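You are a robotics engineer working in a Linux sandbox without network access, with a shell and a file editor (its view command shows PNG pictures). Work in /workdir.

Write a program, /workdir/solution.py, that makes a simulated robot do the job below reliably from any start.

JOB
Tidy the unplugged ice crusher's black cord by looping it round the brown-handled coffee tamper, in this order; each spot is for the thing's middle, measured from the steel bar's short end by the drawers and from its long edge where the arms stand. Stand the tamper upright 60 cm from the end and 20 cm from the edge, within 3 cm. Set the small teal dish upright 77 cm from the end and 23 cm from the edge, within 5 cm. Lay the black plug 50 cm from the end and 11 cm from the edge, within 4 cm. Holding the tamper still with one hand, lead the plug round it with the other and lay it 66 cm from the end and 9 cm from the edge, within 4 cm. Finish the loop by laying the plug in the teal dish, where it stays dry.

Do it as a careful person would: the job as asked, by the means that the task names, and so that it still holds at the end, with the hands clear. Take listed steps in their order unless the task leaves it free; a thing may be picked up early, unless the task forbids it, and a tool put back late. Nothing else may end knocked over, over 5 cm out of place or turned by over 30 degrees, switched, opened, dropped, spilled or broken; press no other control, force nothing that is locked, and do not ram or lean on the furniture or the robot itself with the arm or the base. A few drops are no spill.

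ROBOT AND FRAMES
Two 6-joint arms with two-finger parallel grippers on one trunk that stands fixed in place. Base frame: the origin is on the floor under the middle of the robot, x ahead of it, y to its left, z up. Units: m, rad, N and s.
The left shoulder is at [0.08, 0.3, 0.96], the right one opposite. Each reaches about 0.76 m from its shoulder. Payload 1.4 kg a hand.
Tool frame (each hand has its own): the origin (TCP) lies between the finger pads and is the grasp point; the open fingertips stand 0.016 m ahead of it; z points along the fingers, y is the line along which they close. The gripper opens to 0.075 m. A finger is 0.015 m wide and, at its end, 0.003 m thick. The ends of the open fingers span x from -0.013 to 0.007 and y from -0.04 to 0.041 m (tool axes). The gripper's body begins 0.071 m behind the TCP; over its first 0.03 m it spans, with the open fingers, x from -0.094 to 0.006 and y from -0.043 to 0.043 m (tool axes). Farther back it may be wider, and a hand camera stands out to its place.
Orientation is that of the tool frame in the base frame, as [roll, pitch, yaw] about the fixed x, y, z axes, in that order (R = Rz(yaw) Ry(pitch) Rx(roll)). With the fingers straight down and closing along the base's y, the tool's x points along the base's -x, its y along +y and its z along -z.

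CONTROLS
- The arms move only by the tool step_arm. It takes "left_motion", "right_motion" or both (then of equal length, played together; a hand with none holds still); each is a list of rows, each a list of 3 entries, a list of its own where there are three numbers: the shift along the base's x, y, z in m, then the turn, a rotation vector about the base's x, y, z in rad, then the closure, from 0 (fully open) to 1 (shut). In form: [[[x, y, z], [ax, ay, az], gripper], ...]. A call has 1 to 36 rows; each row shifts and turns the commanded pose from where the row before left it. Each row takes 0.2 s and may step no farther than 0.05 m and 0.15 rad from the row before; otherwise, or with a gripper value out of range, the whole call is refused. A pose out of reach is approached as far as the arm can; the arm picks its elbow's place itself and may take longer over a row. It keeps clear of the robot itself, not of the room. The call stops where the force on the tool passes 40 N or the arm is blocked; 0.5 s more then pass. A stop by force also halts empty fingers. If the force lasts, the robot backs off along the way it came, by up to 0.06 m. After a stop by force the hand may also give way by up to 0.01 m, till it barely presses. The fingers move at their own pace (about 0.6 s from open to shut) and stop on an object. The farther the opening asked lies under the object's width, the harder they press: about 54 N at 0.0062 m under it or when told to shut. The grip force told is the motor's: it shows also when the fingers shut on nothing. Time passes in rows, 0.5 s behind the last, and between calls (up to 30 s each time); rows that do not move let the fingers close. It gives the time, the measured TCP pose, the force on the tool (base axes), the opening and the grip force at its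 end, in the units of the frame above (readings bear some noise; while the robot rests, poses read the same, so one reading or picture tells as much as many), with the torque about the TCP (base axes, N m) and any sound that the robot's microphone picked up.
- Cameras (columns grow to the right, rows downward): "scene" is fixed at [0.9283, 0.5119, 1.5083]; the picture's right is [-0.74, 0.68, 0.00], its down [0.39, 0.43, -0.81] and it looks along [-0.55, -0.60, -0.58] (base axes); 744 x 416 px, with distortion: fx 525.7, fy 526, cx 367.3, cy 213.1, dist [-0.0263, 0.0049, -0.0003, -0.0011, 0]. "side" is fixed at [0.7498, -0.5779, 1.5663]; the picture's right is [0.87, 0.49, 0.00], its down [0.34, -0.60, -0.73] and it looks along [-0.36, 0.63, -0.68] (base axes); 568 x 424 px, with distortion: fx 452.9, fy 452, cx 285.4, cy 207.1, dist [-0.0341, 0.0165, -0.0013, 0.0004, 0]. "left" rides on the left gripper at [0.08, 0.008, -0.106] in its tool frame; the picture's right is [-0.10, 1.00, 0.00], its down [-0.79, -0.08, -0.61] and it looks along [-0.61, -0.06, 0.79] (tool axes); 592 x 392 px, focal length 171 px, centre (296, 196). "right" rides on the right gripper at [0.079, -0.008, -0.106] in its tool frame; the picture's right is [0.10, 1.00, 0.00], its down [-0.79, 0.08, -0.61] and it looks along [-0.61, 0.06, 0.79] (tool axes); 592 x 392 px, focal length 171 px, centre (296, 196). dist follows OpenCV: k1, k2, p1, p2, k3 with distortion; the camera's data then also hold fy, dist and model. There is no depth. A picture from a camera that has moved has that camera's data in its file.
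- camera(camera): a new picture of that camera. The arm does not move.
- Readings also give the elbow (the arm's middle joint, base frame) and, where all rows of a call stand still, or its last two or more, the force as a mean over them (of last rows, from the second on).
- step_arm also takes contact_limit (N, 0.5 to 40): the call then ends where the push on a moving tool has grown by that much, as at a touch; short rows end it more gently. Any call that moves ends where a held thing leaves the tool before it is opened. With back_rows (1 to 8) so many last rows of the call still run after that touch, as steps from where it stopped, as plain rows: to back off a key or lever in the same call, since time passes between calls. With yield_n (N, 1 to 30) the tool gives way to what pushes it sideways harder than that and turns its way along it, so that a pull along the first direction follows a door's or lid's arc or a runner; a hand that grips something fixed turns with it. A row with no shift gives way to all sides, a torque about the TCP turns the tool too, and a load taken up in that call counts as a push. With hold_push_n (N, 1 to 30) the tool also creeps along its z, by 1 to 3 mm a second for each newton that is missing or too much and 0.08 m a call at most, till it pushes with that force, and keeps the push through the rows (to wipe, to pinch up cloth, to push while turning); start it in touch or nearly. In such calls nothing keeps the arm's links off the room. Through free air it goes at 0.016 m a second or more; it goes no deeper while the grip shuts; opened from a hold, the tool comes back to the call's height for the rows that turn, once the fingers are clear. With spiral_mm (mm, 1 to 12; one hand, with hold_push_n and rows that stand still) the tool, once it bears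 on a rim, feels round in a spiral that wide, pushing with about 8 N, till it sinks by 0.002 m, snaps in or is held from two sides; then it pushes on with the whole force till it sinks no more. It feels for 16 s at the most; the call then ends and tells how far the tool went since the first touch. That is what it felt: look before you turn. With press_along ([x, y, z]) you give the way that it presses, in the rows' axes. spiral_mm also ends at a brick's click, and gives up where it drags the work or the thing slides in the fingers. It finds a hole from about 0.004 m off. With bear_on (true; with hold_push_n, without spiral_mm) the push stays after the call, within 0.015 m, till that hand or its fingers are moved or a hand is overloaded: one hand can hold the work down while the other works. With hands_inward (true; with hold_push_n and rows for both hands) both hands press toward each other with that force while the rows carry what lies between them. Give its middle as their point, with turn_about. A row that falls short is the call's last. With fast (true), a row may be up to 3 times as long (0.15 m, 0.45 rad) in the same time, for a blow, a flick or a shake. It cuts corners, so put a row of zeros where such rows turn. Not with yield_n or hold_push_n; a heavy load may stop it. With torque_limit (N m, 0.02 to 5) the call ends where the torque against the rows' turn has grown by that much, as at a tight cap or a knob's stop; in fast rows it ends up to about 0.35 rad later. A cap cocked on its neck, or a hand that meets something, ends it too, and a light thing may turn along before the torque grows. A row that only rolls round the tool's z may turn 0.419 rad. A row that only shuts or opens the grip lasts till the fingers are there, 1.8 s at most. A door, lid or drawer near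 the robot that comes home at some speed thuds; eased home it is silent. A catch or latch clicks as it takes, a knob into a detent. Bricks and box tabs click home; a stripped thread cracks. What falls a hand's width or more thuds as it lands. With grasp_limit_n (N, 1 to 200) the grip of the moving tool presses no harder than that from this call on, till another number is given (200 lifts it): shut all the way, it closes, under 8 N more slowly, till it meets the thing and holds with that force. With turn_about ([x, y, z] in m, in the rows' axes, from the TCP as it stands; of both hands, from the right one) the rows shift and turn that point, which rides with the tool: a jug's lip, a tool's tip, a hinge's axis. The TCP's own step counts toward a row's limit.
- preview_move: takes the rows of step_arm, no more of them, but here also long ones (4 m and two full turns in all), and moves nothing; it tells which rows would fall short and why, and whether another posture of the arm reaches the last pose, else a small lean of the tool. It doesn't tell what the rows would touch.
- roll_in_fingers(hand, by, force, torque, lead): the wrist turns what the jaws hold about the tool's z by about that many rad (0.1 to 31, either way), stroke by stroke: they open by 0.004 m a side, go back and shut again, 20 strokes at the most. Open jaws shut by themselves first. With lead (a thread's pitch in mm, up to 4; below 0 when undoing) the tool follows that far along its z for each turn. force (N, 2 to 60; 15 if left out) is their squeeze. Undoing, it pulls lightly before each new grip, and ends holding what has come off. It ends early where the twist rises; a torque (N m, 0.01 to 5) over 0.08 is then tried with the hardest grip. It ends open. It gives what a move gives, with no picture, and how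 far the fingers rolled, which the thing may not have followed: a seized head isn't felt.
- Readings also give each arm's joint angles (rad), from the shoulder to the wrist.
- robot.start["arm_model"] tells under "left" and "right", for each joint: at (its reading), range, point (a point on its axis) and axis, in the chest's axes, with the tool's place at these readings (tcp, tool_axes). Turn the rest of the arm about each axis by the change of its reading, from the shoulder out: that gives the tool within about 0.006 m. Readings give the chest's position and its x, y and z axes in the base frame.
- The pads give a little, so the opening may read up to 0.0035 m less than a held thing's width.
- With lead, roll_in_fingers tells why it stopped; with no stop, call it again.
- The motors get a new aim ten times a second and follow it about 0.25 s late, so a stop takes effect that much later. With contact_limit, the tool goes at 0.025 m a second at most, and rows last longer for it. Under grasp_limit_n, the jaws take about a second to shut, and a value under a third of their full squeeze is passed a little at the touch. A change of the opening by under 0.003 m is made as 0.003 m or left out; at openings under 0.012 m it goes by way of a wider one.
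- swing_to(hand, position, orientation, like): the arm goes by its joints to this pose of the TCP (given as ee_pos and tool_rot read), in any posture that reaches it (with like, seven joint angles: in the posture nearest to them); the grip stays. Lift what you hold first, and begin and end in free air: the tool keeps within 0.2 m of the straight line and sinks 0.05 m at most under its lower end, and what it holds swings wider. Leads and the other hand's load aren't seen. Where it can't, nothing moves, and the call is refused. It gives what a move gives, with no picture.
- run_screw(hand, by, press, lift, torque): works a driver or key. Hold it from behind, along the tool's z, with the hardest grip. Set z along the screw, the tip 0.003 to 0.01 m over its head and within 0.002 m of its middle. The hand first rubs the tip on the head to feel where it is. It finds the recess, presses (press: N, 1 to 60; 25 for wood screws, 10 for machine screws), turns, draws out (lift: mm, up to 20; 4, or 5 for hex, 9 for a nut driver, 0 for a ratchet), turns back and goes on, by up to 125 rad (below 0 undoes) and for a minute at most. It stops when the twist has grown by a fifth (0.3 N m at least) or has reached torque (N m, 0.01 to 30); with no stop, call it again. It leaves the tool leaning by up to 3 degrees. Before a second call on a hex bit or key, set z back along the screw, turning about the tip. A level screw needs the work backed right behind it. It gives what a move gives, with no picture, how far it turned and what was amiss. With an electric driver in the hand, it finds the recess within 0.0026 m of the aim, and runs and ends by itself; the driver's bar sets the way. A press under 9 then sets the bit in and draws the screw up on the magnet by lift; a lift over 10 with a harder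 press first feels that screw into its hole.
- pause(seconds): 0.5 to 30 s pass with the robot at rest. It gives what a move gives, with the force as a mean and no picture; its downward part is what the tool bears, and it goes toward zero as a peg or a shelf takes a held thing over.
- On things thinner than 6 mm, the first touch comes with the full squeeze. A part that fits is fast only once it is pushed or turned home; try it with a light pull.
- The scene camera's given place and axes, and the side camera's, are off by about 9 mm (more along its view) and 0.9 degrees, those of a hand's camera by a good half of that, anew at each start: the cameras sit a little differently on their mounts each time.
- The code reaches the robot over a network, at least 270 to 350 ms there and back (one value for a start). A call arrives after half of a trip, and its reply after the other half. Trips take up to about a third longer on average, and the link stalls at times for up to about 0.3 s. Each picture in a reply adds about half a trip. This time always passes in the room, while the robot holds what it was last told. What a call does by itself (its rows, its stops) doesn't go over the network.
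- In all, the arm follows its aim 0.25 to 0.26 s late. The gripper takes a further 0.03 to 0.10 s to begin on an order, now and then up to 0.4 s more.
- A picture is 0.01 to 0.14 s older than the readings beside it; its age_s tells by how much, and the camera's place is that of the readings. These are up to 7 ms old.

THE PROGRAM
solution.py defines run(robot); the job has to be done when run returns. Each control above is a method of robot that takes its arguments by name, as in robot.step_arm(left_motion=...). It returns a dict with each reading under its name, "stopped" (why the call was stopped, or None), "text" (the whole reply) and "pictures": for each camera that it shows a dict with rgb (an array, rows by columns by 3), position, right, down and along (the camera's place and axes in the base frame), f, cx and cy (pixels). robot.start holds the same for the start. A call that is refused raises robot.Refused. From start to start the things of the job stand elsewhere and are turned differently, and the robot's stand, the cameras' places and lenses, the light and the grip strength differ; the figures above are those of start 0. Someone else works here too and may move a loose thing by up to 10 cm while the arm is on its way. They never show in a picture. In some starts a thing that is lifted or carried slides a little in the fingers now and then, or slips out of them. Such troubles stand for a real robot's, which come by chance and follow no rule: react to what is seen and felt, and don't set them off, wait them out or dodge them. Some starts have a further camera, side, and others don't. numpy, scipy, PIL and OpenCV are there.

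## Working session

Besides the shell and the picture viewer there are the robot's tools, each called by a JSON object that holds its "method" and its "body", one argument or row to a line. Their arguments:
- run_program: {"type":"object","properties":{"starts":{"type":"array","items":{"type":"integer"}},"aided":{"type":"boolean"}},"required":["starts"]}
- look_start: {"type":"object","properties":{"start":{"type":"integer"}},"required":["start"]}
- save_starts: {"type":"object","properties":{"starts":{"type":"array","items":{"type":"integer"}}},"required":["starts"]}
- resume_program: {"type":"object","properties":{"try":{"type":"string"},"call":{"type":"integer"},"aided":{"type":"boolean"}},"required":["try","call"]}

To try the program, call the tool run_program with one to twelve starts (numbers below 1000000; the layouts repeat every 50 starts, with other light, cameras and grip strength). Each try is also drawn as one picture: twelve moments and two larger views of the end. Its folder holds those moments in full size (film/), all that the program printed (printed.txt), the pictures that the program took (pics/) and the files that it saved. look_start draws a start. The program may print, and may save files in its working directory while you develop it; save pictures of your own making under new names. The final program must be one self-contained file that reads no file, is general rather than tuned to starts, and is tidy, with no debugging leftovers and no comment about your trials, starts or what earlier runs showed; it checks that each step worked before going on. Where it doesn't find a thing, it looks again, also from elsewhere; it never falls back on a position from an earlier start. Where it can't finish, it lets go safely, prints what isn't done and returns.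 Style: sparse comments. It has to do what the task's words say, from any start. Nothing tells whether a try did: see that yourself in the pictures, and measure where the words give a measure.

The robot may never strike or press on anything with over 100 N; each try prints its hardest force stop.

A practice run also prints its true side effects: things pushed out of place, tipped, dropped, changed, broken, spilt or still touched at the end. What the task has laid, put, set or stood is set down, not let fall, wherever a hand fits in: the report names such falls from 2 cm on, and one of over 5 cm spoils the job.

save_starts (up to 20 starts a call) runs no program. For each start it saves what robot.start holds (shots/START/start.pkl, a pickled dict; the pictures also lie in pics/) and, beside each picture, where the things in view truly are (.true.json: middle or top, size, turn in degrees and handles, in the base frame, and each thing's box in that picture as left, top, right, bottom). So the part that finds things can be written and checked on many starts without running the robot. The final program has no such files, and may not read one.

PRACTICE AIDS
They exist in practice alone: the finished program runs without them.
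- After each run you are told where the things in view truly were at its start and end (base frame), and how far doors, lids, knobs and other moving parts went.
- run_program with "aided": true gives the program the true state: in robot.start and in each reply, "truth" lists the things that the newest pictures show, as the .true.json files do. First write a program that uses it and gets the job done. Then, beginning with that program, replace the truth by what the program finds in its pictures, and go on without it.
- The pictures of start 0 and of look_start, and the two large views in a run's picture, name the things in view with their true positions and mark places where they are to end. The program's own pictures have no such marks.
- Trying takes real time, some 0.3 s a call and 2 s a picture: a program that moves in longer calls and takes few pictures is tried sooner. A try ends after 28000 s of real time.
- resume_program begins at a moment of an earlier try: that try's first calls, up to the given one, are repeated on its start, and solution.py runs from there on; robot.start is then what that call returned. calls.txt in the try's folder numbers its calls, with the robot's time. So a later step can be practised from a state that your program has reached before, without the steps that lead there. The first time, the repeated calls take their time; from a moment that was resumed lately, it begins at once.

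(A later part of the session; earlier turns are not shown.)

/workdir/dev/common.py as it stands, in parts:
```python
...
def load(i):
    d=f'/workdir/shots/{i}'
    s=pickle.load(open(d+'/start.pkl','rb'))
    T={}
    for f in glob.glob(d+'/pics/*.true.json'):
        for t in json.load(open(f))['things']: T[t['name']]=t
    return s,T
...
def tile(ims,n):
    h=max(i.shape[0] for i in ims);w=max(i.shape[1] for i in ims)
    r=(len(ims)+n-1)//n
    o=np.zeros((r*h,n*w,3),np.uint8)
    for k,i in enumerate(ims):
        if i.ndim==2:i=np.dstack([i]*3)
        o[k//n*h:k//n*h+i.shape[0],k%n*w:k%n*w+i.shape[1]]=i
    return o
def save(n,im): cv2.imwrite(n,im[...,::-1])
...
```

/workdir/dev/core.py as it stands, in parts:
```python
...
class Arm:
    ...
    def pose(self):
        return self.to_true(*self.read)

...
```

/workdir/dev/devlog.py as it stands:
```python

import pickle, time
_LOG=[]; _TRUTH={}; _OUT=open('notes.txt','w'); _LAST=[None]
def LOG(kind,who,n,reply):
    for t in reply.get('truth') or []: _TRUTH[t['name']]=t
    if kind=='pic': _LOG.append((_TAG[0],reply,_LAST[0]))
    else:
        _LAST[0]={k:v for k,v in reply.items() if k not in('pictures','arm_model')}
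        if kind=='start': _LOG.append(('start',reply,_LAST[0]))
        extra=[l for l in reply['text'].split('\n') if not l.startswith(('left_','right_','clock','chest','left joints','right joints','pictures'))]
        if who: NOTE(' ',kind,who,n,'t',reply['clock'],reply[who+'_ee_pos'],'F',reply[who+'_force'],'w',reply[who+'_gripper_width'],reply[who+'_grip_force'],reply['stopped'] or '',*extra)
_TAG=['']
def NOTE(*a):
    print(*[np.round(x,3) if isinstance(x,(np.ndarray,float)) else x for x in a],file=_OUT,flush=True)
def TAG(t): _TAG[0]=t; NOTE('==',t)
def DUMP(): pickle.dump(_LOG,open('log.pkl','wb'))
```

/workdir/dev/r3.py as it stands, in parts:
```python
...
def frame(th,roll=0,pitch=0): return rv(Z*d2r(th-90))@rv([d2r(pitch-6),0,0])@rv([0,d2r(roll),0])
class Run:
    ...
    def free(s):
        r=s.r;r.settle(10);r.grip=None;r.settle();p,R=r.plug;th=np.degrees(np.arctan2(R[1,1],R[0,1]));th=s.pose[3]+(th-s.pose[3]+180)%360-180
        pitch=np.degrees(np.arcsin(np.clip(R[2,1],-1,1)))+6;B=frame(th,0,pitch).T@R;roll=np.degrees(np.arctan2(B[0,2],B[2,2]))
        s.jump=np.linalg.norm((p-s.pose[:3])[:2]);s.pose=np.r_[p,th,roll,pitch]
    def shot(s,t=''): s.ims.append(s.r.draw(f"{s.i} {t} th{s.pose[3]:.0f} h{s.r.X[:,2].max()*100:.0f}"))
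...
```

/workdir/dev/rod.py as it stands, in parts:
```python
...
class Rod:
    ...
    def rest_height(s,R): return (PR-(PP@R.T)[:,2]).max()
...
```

View /workdir/view/m.png

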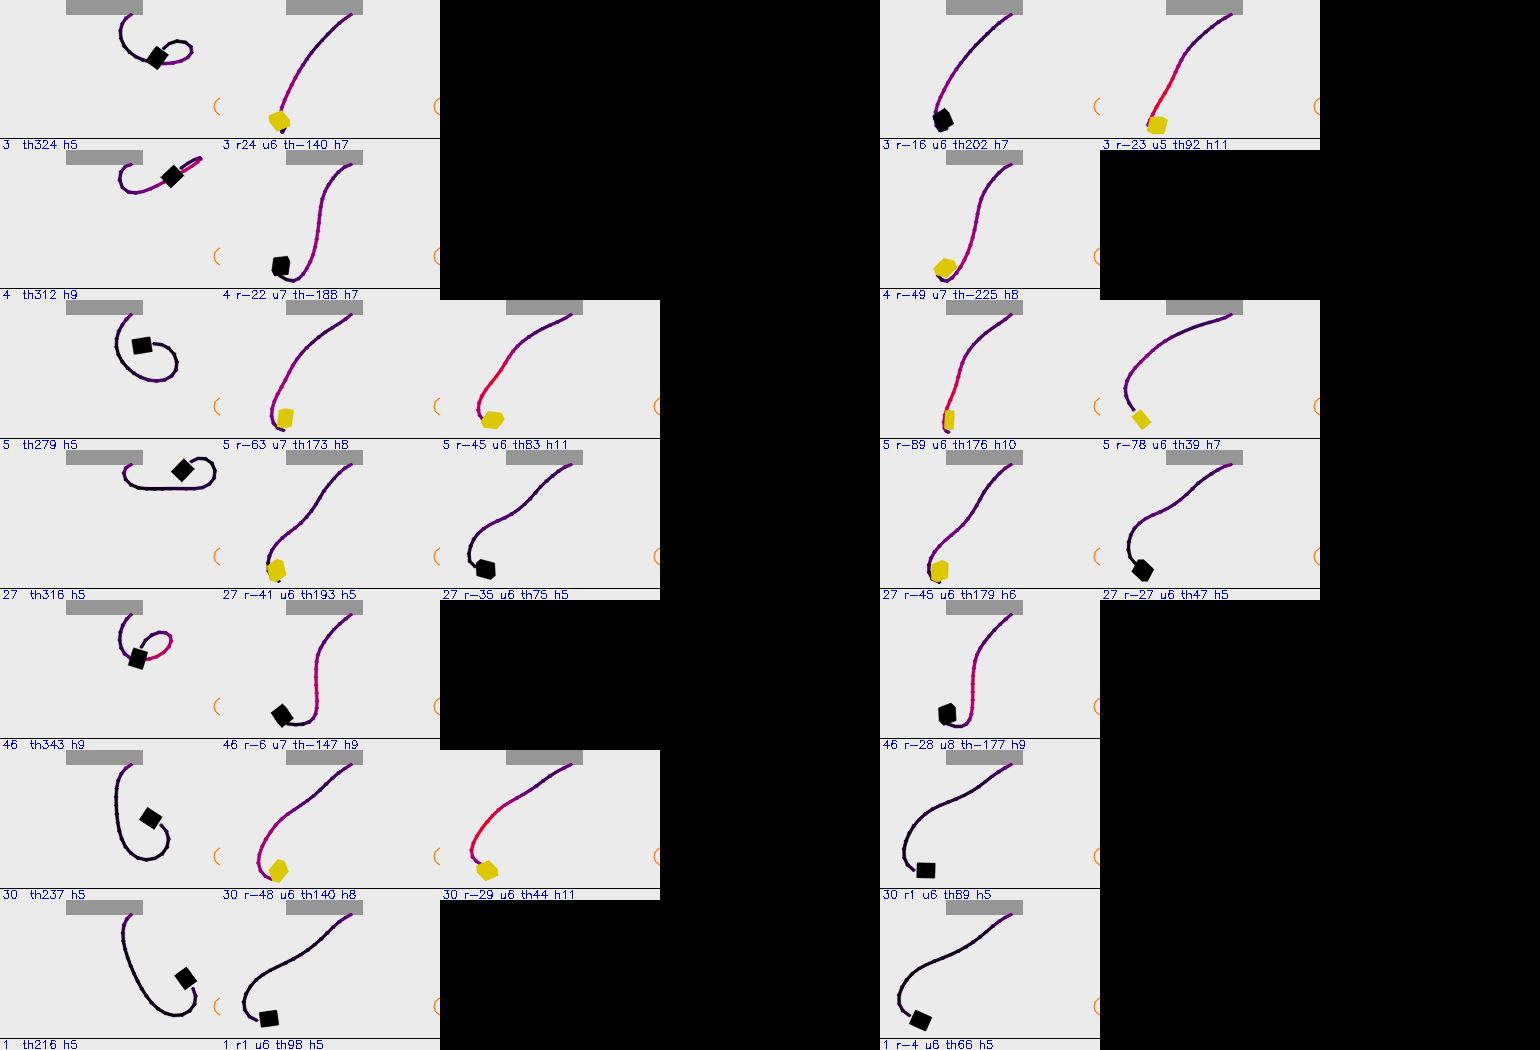

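```bash
cd /workdir/dev; cat > r15.py <<'E'
from r14 import *
HD=pickle.load(open('handed.pkl','rb'))
hd=lambda a:A([np.cos(d2r(a)),np.sin(d2r(a))])
def vee(i,end,th1,rho,E,slack=.02):
    s=Run.__new__(Run);s.__dict__=copy.deepcopy(HD[i]);r=s.r;L=SH[i]['L'];rp=s.pose[4:].copy();t=np.clip(-45,s.pose[3]-100,s.pose[3]+100)
    s.to(*s.pose[:2],.05,*s.pose[3:]);p0=AN+(L-.012-.02*(1-np.cos(d2r(t+15))))*hd(165)-.031*hd(t);s.to(*p0,.05,t,*rp)
    r.tamper=A([.165,.65]);r.held='post';t1=np.clip(th1,t-30,t+30)
    for u in np.linspace(0,1,9):
        p=p0+u*(end-p0);th=t+u*(t1-t);e=p+.031*hd(th)-AN;d=np.linalg.norm(e);Le=L-.01-u*slack-.02*(1-np.cos(d2r(th+15+u*60)))
        az=np.degrees(np.arctan2(e[1],e[0])+np.arccos(np.clip((rho**2+d*d-(Le-rho)**2)/(2*rho*d),-1,1)));s.to(*p,.05,th,*rp,tamper=AN+rho*hd(az))
    s.shot();s.to(*s.pose,tamper=r.tamper*.7+.3*A([.2,.6]));r.tamper=None
    out=[]
    def go(ws,z=0,lift=.012):
        rp=s.pose[4:].copy();h=s.r.rest_height(frame(*s.pose[3:]));s.to(*s.pose[:2],h+lift,*s.pose[3:])
        for w in ws: s.to(w[0],w[1],h+lift,w[2],*rp)
        s.to(*s.pose[:2],h+z,*s.pose[3:]);s.free();return s.pose[:2].copy()
    e=go([(*E,s.pose[3])]);clear=np.linalg.norm(r.X[:,:2]-[.2,.6],axis=1).min();s.shot(f'c{clear*100:.0f}');r.tamper=A([.2,.6]);r.held=False;r.slide={'tamper':8.}
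    near=lambda w:np.clip(w,s.pose[3]-40,s.pose[3]+40)
    e3=go([(.12,.485,near(-55))])-(.11,.5);s.shot(f"{(e3*100).round().astype(int)}");t3=s.pose[3];r.held=True;r.slide={};t=near(-70)
    e4=go([(.085,.58,t),(.09,.67,t)])-(.09,.66);s.shot(f"{(e4*100).round().astype(int)}");t0=r.tamper.copy()
    r.dish=A([.22,.78]);r.held=False;r.slide={'tamper':8.};t=near(-70);e5=go([(.15,.75,t),(.22,.78,t)],.008,.045)-r.dish;t5=np.linalg.norm(r.tamper-t0);F=np.linalg.norm(r.F.get('dish',np.zeros(3))[:2])
    s.shot(f"e{np.linalg.norm(e5)*100:.0f} t{t5*100:.0f} F{F:.1f}");return np.r_[e-E,clear,e3,e4,np.linalg.norm(e5),t5,F/100],s.ims
C=[((.07,.6),-65,.185,(.07,.585)),((.13,.62),-70,.185,(.08,.585)),((.16,.66),-70,.185,(.08,.585)),((.13,.62),-70,.16,(.08,.585)),((.13,.62),-70,.21,(.08,.585))]
def f(a): return vee(a[0],A(C[a[1]][0]),*C[a[1]][1:])
if __name__=='__main__':
    I=[0,1,3,5,8,10,12,13,16,17,19,21,24,30,31,43];np.set_printoptions(precision=1,suppress=True,linewidth=200);ims=[]
    print('E(2) clear S3(2) S4(2) e5 t5 Fdish')
    with Pool(2) as p:
      for c in range(len(C)):
        out=p.map(f,[(i,c) for i in I]);R=np.array([o[0] for o in out])*100;print(C[c],'\n mean',R.mean(0),'\n sd  ',R.std(0),'worst3,4',np.sort(np.hypot(R[:,3],R[:,4]))[-3:],np.sort(np.hypot(R[:,5],R[:,6]))[-3:],flush=True);ims+=out[0][1]+out[14][1]
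    save('/workdir/view/m.png',tile(ims,5)[::,::])
E
time OMP_NUM_THREADS=1 python r15.py
```

```text
E(2) clear S3(2) S4(2) e5 t5 Fdish
((0.07, 0.6), -65, 0.185, (0.07, 0.585)) 
 mean [-3.2  1.8 11.1 -3.2 -1.3  0.2 -0.1  1.3  0.   0.9] 
 sd   [2.9 2.1 1.  3.9 1.3 1.7 1.2 0.8 0.1 0.4] worst3,4 [ 8.6 10.  10.6] [3.2 3.3 5.1]
((0.13, 0.62), -70, 0.185, (0.08, 0.585)) 
 mean [-1.9  1.8 10.7 -2.9 -1.   0.6 -0.2  1.3  0.1  0.9] 
 sd   [2.  2.1 1.  4.  0.9 1.3 1.4 0.7 0.1 0.4] worst3,4 [ 7.   7.9 11.2] [3.  4.1 4.3]
((0.16, 0.66), -70, 0.185, (0.08, 0.585)) 
 mean [-2.4  2.2 10.1 -3.2 -0.8  0.3 -0.1  1.2  0.   1. ] 
 sd   [2.4 2.2 0.9 4.2 1.1 1.  1.  0.5 0.1 0.3] worst3,4 [ 8.6  8.9 10.4] [2.4 2.4 2.5]
((0.13, 0.62), -70, 0.16, (0.08, 0.585)) 
 mean [-1.3  1.1 10.5 -2.9 -1.8  0.3 -0.7  1.1  0.2  0.9] 
 sd   [1.9 2.  1.8 3.9 1.6 1.9 2.  0.8 0.4 0.4] worst3,4 [8.5 8.7 9.2] [4.2 5.  6.9]
((0.13, 0.62), -70, 0.21, (0.08, 0.585)) 
 mean [-2.2  1.6 10.4 -2.9 -0.6  0.6  0.1  1.1  0.   0.9] 
 sd   [1.7 1.7 1.3 3.8 1.1 0.8 1.3 0.6 0.1 0.3] worst3,4 [8.1 8.7 9.6] [1.8 3.  3.3]
real	0m50.087s
user	1m32.760s
sys	0m0.156s
```

```bash
cd /workdir/dev; python - <<'E'
s=open('r15.py').read()
s=s.replace("def vee(i,end,th1,rho,E,slack=.02):","def vee(i,end,th1,rhos,E,slack=.02,s3=(.12,.485)):\n    rho=rhos[0]")
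s=s.replace("    s.shot();s.to(*s.pose,tamper=r.tamper*.7","""    for rho in rhos[1:]:
        az=np.degrees(np.arctan2(e[1],e[0])+np.arccos(np.clip((rho**2+d*d-(Le-rho)**2)/(2*rho*d),-1,1)));q=AN+rho*hd(az);c=AN+e/2
        s.to(*s.pose,tamper=r.tamper*.6+.4*c);s.to(*s.pose,tamper=q*.6+.4*c);s.to(*s.pose,tamper=q)
    s.shot();s.to(*s.pose,tamper=r.tamper*.7""").replace("go([(.12,.485,near","go([(*s3,near")
a=s.index("C=[(");b=s.index("def f(a)")
s=s[:a]+"""E=(.08,.585);P=(.12,.61)
C=[(P,-70,(.23,.14),E),(P,-70,(.14,.23),E),(P,-70,(.25,.19,.13),E),(P,-70,(.13,.19,.25),E),(P,-70,(.19,.27,.11),E),(P,-70,(.19,.11,.27,.19),E),(P,-70,(.25,.19,.13),E,.035),(P,-70,(.25,.19,.13),E,.02,(.14,.47))]
"""+s[b:]
open('r16.py','w').write(s)
E
time OMP_NUM_THREADS=1 python r16.py
```

```text
E(2) clear S3(2) S4(2) e5 t5 Fdish
((0.12, 0.61), -70, (0.23, 0.14), (0.08, 0.585)) 
 mean [ 1.5  0.7  8.6 -1.1 -0.3  1.6 -0.6  1.4  0.2  1.3] 
 sd   [1.4 1.3 2.  2.2 1.  1.9 1.4 0.8 0.3 0.5] worst3,4 [4.8 5.3 5.3] [3.7 5.  7.8]
((0.12, 0.61), -70, (0.14, 0.23), (0.08, 0.585)) 
 mean [ 1.1 -0.2 10.6 -0.5 -1.   1.1 -0.8  1.6  0.   1.1] 
 sd   [1.7 1.1 1.3 1.4 1.  1.4 1.7 0.7 0.  0.4] worst3,4 [2.3 2.8 4. ] [4.4 5.  5.3]
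((0.12, 0.61), -70, (0.25, 0.19, 0.13), (0.08, 0.585)) 
 mean [ 2.7  0.5  7.7 -0.2 -0.2  2.6 -1.   1.5  0.1  1.8] 
 sd   [1.9 1.1 1.9 1.4 1.  2.5 1.6 0.9 0.1 0.6] worst3,4 [2.1 3.8 3.8] [6.2 6.4 9.1]
((0.12, 0.61), -70, (0.13, 0.19, 0.25), (0.08, 0.585)) 
 mean [ 1.4 -0.1 10.   0.1 -0.4  2.  -1.5  1.5  0.   1.3] 
 sd   [1.2 0.8 1.  0.7 1.  1.  1.9 0.6 0.  0.4] worst3,4 [1.7 1.7 2. ] [5.7 6.5 6.9]
((0.12, 0.61), -70, (0.19, 0.27, 0.11), (0.08, 0.585)) 
 mean [ 2.2  0.9  8.3  0.1 -0.2  2.3 -0.8  1.5  0.4  1.8] 
 sd   [0.9 0.8 1.8 1.1 1.  1.6 1.2 0.8 0.5 0.6] worst3,4 [2.1 2.1 2.2] [5.  5.5 6.1]
((0.12, 0.61), -70, (0.19, 0.11, 0.27, 0.19), (0.08, 0.585)) 
 mean [ 0.4  0.5 10.5 -0.3  0.2  0.7 -0.3  1.5  0.   1.4] 
 sd   [0.4 0.5 1.1 1.3 0.8 1.  1.1 0.6 0.  0.3] worst3,4 [2.  2.3 2.5] [2.7 2.9 3.4]
((0.12, 0.61), -70, (0.25, 0.19, 0.13), (0.08, 0.585), 0.035) 
 mean [ 2.1  0.2  8.6 -0.2 -0.3  2.2 -1.   1.5  0.   1.5] 
 sd   [1.5 0.9 1.5 1.4 0.9 2.2 1.7 0.8 0.  0.4] worst3,4 [2.4 2.9 3.2] [5.6 5.6 8.3]
((0.12, 0.61), -70, (0.25, 0.19, 0.13), (0.08, 0.585), 0.02, (0.14, 0.47)) 
 mean [ 2.7  0.5  7.7  1.1 -1.4  2.5 -1.   1.5  0.1  1.7] 
 sd   [1.9 1.1 1.9 1.8 1.  2.4 1.5 0.8 0.2 0.6] worst3,4 [3.7 3.7 4.4] [6.1 6.4 9.1]
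real	1m47.643s
user	3m21.647s
sys	0m0.264s
```

View /workdir/view/m.png

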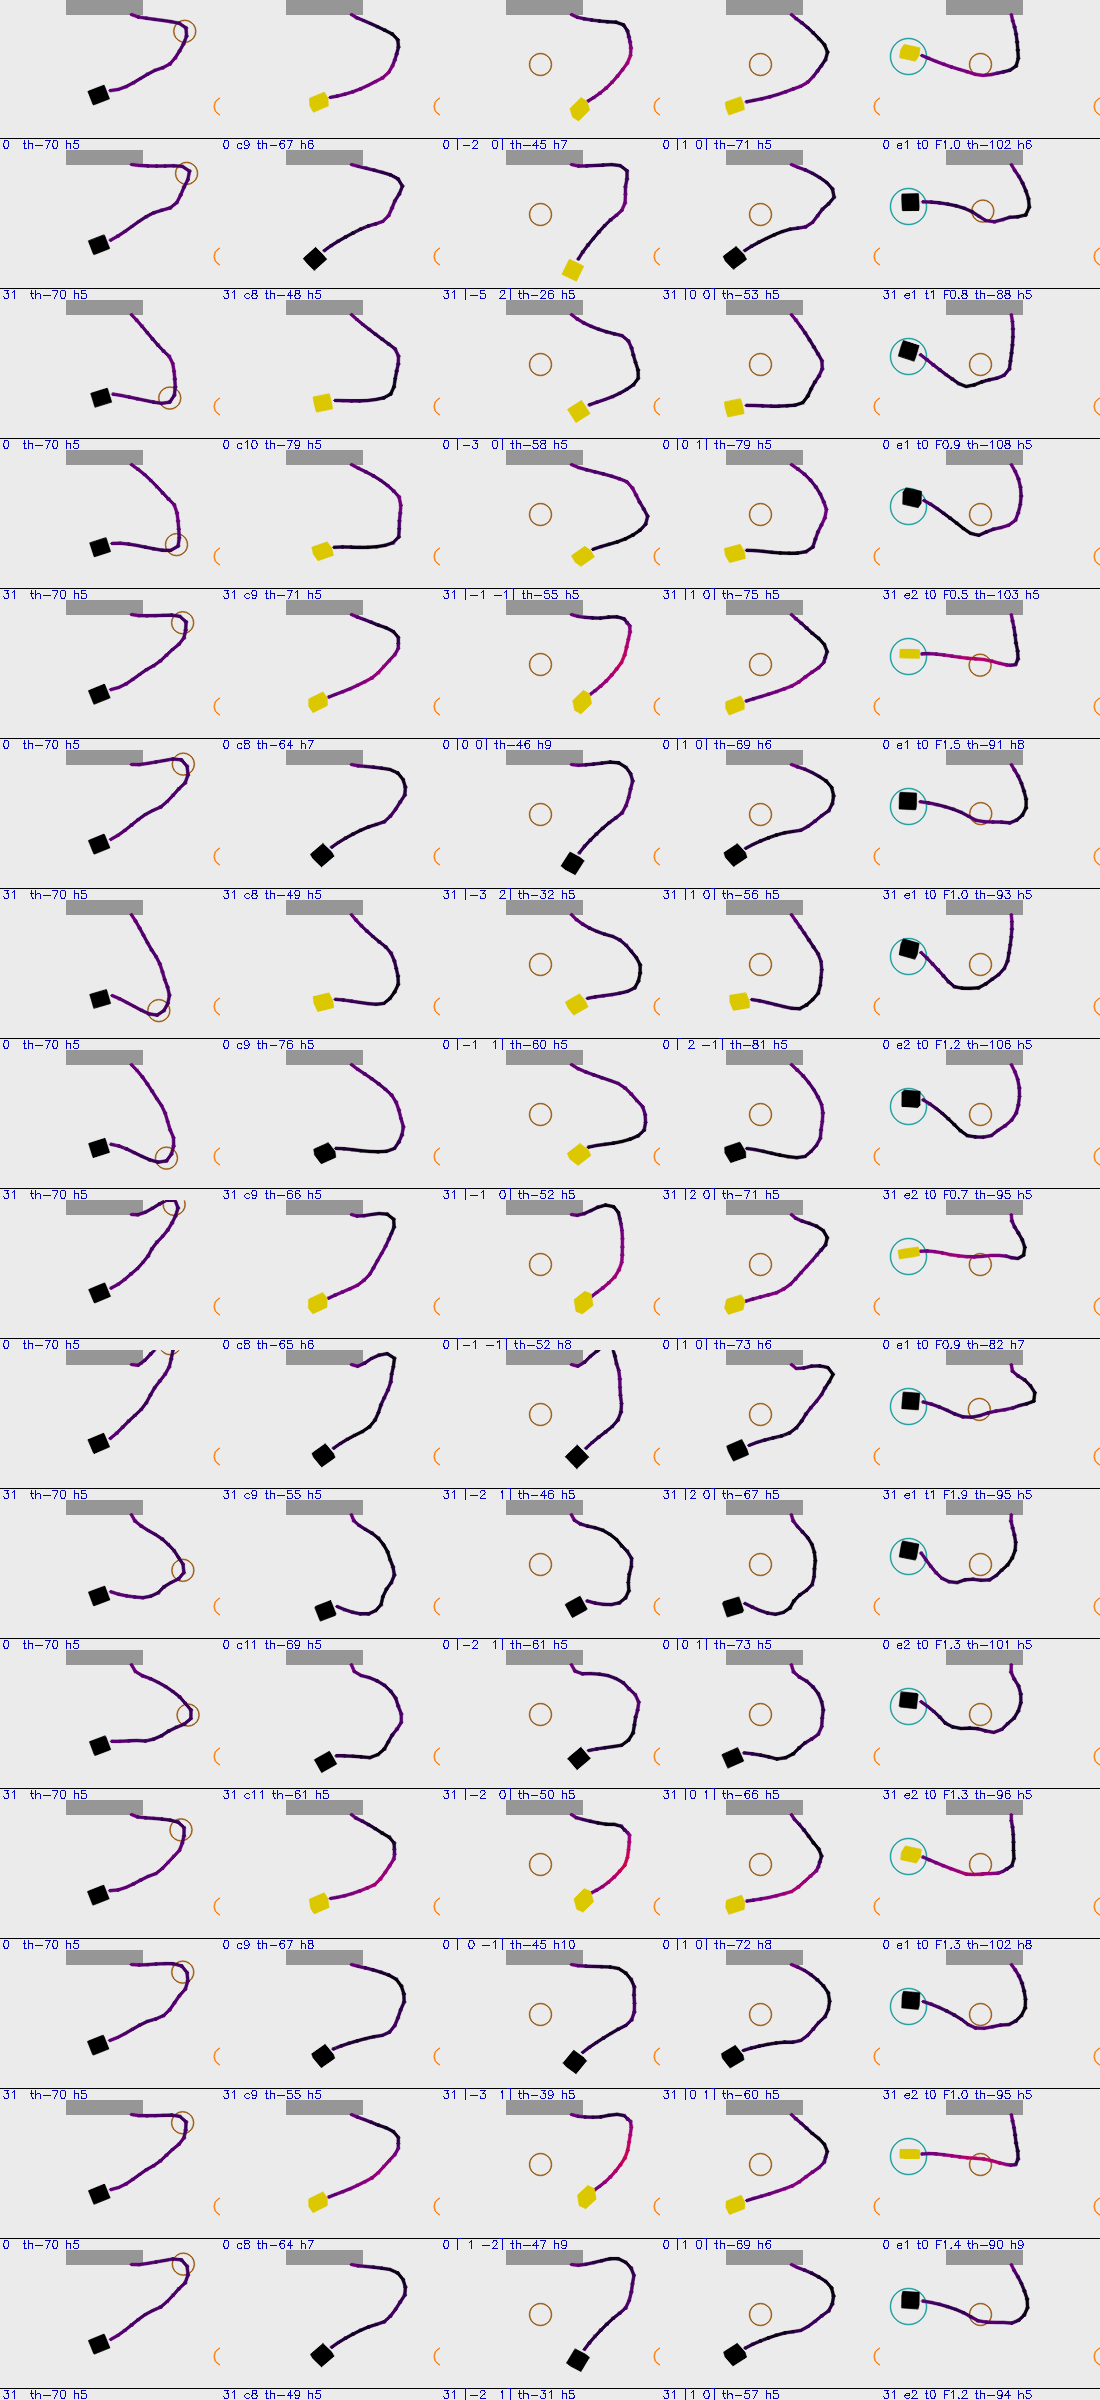

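```bash
cd /workdir/dev; python - <<'E'
s=open('r16.py').read()
s=s.replace("def vee(i,end,th1,rhos,E,slack=.02,s3=(.12,.485)):\n    rho=rhos[0]","def vee(i,seq,th1,E,slack=.02,s3=(.12,.485),s4=(.075,.68)):\n    rho=seq[0][0];end=A(seq[0][1:]);QQ=[]")
s=s.replace("    for rho in rhos[1:]:\n","    QQ.append(r.tamper.round(2))\n    for rho,*p in seq[1:]:\n        p=A(p);e=p+.031*hd(th)-AN;d=np.linalg.norm(e)\n")
s=s.replace("s.to(*s.pose,tamper=q*.6+.4*c);s.to(*s.pose,tamper=q)","s.to(*p,*s.pose[2:],tamper=q*.6+.4*c);s.to(*s.pose,tamper=q);QQ.append(q.round(2))")
s=s.replace("(.09,.67,t)","(*s4,t)").replace("    out=[]\n","    if i==0: print(*QQ)\n")
s=s.replace("vee(a[0],A(C[a[1]][0]),*C[a[1]][1:])","vee(a[0],*C[a[1]])")
a=s.index("E=(.08");b=s.index("def f(a)")
s=s[:a]+"""E=(.08,.585)
S1=[(.155,.06,.63),(.25,.11,.605)];S2=S1+[(.2,.11,.605)];S3=[(.185,.06,.63),(.14,.06,.63),(.26,.11,.605),(.2,.11,.605)];S4=[(.155,.06,.63),(.2,.11,.605),(.26,.11,.605)]
C=[(S,-70,E,k) for S in(S1,S2,S3,S4) for k in(.02,.035)]
"""+s[b:].replace(";ims+=out[0][1]+out[14][1]",";ims+=out[14][1]")
open('r17.py','w').write(s)
E
time OMP_NUM_THREADS=1 python r17.py
```

```text
E(2) clear S3(2) S4(2) e5 t5 Fdish
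([(0.155, 0.06, 0.63), (0.25, 0.11, 0.605)], -70, (0.08, 0.585), 0.02) 
 mean [ 0.2  0.4 10.9 -1.4 -0.5 -0.5  0.1  1.4  0.   1. ] 
 sd   [1.  0.8 0.5 2.3 1.1 1.5 2.1 0.6 0.1 0.4] worst3,4 [4.4 4.7 5.4] [3.8 3.9 4.9]
([(0.155, 0.06, 0.63), (0.25, 0.11, 0.605)], -70, (0.08, 0.585), 0.035) 
 mean [-0.1  0.6 10.7 -1.6 -0.5 -0.6  0.3  1.5  0.   1. ] 
 sd   [0.9 0.7 0.8 2.5 1.2 1.  1.6 0.5 0.1 0.4] worst3,4 [5.3 5.6 6.3] [3.1 3.1 3.6]
([(0.155, 0.06, 0.63), (0.25, 0.11, 0.605), (0.2, 0.11, 0.605)], -70, (0.08, 0.585), 0.02) 
 mean [ 1.2  0.3  9.8 -0.6  0.   0.3 -0.5  1.3  0.   1.2] 
 sd   [1.2 0.8 1.2 1.6 1.2 1.6 2.1 0.7 0.  0.4] worst3,4 [3.2 3.5 3.9] [4.6 4.9 5.2]
([(0.155, 0.06, 0.63), (0.25, 0.11, 0.605), (0.2, 0.11, 0.605)], -70, (0.08, 0.585), 0.035) 
 mean [ 0.6  0.6 10.1 -1.1 -0.2 -0.1 -0.3  1.4  0.   1.2] 
 sd   [1.3 0.8 1.1 2.1 1.  1.4 2.  0.5 0.  0.4] worst3,4 [4.2 4.2 4.9] [3.3 4.4 4.9]
([(0.185, 0.06, 0.63), (0.14, 0.06, 0.63), (0.26, 0.11, 0.605), (0.2, 0.11, 0.605)], -70, (0.08, 0.585), 0.02) 
 mean [ 0.6  0.1 10.5 -0.4 -0.4  0.1 -0.   1.4  0.   1.2] 
 sd   [0.7 0.6 1.1 1.2 0.8 1.1 1.7 0.6 0.  0.3] worst3,4 [1.8 1.9 2.6] [2.3 4.  4.5]
([(0.185, 0.06, 0.63), (0.14, 0.06, 0.63), (0.26, 0.11, 0.605), (0.2, 0.11, 0.605)], -70, (0.08, 0.585), 0.035) 
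 mean [ 0.3  0.4 10.6 -0.7 -0.6 -0.1  0.1  1.4  0.   1.1] 
 sd   [0.7 0.6 0.9 1.7 1.  1.1 1.9 0.6 0.  0.4] worst3,4 [3.8 4.2 4.3] [2.5 3.4 4.6]
([(0.155, 0.06, 0.63), (0.2, 0.11, 0.605), (0.26, 0.11, 0.605)], -70, (0.08, 0.585), 0.02) 
 mean [ 1.4 -0.  10.1 -0.  -0.4  0.9 -0.9  1.4  0.   1.3] 
 sd   [1.6 1.  1.  1.  0.9 1.4 2.1 0.5 0.1 0.4] worst3,4 [1.9 2.  2.5] [5.5 5.8 6. ]
([(0.155, 0.06, 0.63), (0.2, 0.11, 0.605), (0.26, 0.11, 0.605)], -70, (0.08, 0.585), 0.035) 
 mean [ 0.8  0.4 10.  -0.3  0.1  0.6 -0.9  1.5  0.1  1.4] 
 sd   [1.  0.6 0.8 1.3 1.2 1.8 2.3 0.5 0.1 0.6] worst3,4 [2.3 3.  3.4] [4.5 5.1 8.9]
[0.2 0.4] [0.1 0.5]
[0.2 0.4] [0.1 0.5] [0.2 0.4]
[0.2 0.4] [0.2 0.4] [0.1 0.5] [0.2 0.4]
[0.2 0.4] [0.2 0.4] [0.1 0.5]
[0.2 0.4] [0.1 0.5]
[0.2 0.4] [0.1 0.5] [0.2 0.4]
[0.2 0.4] [0.2 0.4] [0.1 0.5] [0.2 0.4]
[0.2 0.4] [0.2 0.4] [0.1 0.5]
real	1m39.061s
user	3m3.514s
sys	0m0.197s
```

```bash
cd /workdir; ls; ls src dev; cat build.sh; wc -l src/* dev/*.py; cat src/a_head.py src/b_world.py
```

```text
build.sh
dev
pics
runs
shots
solution.py
src
start0
summ.py
view
dev:
aided1.py
aided2.py
common.py
cords.py
core.py
devlog.py
e1.py
e2.py
exp1.py
exp2.py
exp3.py
exp4.py
exp5.py
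fing.py
hand.py
handed.pkl
k1.py
k2.py
k3.py
k4.py
lib0.py
lib1.py
manh.py
mk_th.py
mock.py
mont.py
mont2.py
orth.py
ov.py
pics.py
prof.py
r1.py
r10.py
r11.py
r12.py
r13.py
r14.py
r15.py
r16.py
r17.py
r2.py
r3.py
r4.py
r5.py
r6.py
r7.py
r8.py
r9.py
rod.py
seq.py
shapes.pkl
shapes.py
sil.py
t1.py
t2.py
t3.py
thtab.py

src:
a_head.py
b_world.py
c_arm.py
d_plan.py
cat src/a_head.py dev/devlog.py src/b_world.py src/c_arm.py src/d_plan.py dev/aided2.py > solution.py
    63 src/a_head.py
    63 src/b_world.py
    97 src/c_arm.py
   279 src/d_plan.py
    74 dev/aided1.py
    99 dev/aided2.py
    64 dev/common.py
    14 dev/cords.py
   500 dev/core.py
    16 dev/devlog.py
    14 dev/e1.py
    24 dev/e2.py
    29 dev/exp1.py
    38 dev/exp2.py
    42 dev/exp3.py
     6 dev/exp4.py
    82 dev/exp5.py
    15 dev/fing.py
    25 dev/hand.py
    12 dev/k1.py
    12 dev/k2.py
    25 dev/k3.py
    20 dev/k4.py
    70 dev/lib0.py
    86 dev/lib1.py
    65 dev/manh.py
    10 dev/mk_th.py
    49 dev/mock.py
    14 dev/mont.py
    10 dev/mont2.py
    20 dev/orth.py
     5 dev/ov.py
    15 dev/pics.py
    33 dev/prof.py
    11 dev/r1.py
    30 dev/r10.py
    14 dev/r11.py
    18 dev/r12.py
    21 dev/r13.py
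    32 dev/r14.py
    31 dev/r15.py
    36 dev/r16.py
    39 dev/r17.py
    25 dev/r2.py
    33 dev/r3.py
    11 dev/r4.py
    36 dev/r5.py
     7 dev/r6.py
    25 dev/r7.py
     7 dev/r8.py
    32 dev/r9.py
   125 dev/rod.py
    15 dev/seq.py
    35 dev/shapes.py
    74 dev/sil.py
    14 dev/t1.py
    18 dev/t2.py
    16 dev/t3.py
     1 dev/thtab.py
  2696 total
"""Loop the ice crusher's cord round the tamper and lay its plug in the dish."""
from dataclasses import dataclass, field

import cv2
import numpy as np
from scipy import ndimage, optimize, sparse
from scipy.sparse import csgraph
from scipy.spatial.transform import Rotation

TOP = 0.9
UP = np.array([0.0, 0.0, 1.0])
OPEN = 0.075
SIDES = ("left", "right")

# Spots as (from the long edge, from the short end).
TAMPER_SPOT, DISH_SPOT = (0.20, 0.60), (0.23, 0.77)
FIRST_SPOT, SECOND_SPOT = (0.11, 0.50), (0.09, 0.66)
ASIDE_SPOT = (0.085, 0.41)
# The bar's fronts stand 2 cm proud of its top; spots are measured from between the two.
PROUD = 0.015


class Trouble(Exception):
    pass


def unit(v):
    return v / np.maximum(np.linalg.norm(v, axis=-1, keepdims=True), 1e-9)


def wrap(angle):
    return (angle + np.pi) % (2 * np.pi) - np.pi


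def turn(vector):
    vector = np.asarray(vector, float)
    return Rotation.from_rotvec(vector.reshape(-1, 3)).as_matrix().reshape(vector.shape + (3,))


def yawed(angle):
    return turn(np.multiply.outer(angle, UP))


def heading(angle):
    return np.stack([np.cos(angle), np.sin(angle), np.zeros_like(angle)], -1)


def apply(R, v):
    return np.einsum("...ij,...j->...i", R, v)


def pointing(azimuth, tilt):
    """Tool axes with the fingers tilted from straight down toward an azimuth, closing level."""
    return yawed(azimuth) @ turn(np.multiply.outer(tilt, [0, -1, 0])) @ np.diag([-1.0, 1, -1])


def grid(*axes):
    return np.stack(np.meshgrid(*axes, indexing="ij"), -1).reshape(-1, len(axes))


def apart(a, b):
    return np.linalg.norm((np.asarray(a) - b)[..., :2], axis=-1)


# ---------------------------------------------------------------- what stands on the bar

# Radius and height; width in the grip, and the opening that lets go.
SIZES = {"tamper": (0.0275, 0.088, 0.036, OPEN), "dish": (0.045, 0.037, 0.004, 0.035),
         "plug": (0.027, 0.045, 0.036, 0.06), "jigger": (0.024, 0.086, 0, 0)}
CRUSHER = np.array([0.25, 0.19, 0.32])
DISH_FLOOR = 0.007


@dataclass
class Thing:
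    name: str
    at: np.ndarray
    score: float = 1.0
    middle: np.ndarray = None
    axes: np.ndarray = None

    def __post_init__(self):
        self.radius, self.height, self.held, self.release = SIZES[self.name]


@dataclass
class World:
    lip: float = 0.3
    end: float = None
    crusher: np.ndarray = None
    things: dict = field(default_factory=dict)
    cord: np.ndarray = None

    def spot(self, measures):
        return np.array([self.lip - PROUD + measures[0], self.end + measures[1], TOP])

    def room(self, centres, radii, touching=(), exempt=0):
        """Distance of balls from the things; the first `exempt` balls may touch those named."""
        room = np.full(centres.shape[:-1], 0.1)
        for thing in self.things.values():
            gap = np.hypot(np.maximum(apart(centres, thing.at) - thing.radius, 0),
                           np.maximum(centres[..., 2] - thing.at[2] - thing.height, 0)) - radii
            if thing.name in touching:
                gap[..., :exempt] = 0.1
                gap += 0.01
            room = np.minimum(room, gap)
        if self.crusher is not None:
            outside = np.abs(centres - self.crusher - CRUSHER * [0.5, 0, 0.5]) - CRUSHER / 2
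            room = np.minimum(room, np.linalg.norm(np.maximum(outside, 0), axis=-1) - radii)
        return room

    def sweep(self, thing, track, into=()):
        """A cost for carrying a thing's foot along this track."""
        cost = 0.0
        for other in self.things.values():
            if other.name not in (thing.name, *into):
                gap = apart(track, other.at) - thing.radius - other.radius
                gap = np.maximum(gap, track[:, 2] - other.at[2] - other.height)
                if gap.min() < min(0.004, gap[0] - 0.002, gap[-1] - 0.002):
                    return np.inf
                cost += 6 * (np.maximum(1 - gap / 0.03, 0) ** 2).mean()
        return cost

    def on_cord(self, thing, centres, radii):
        return 0.0
```

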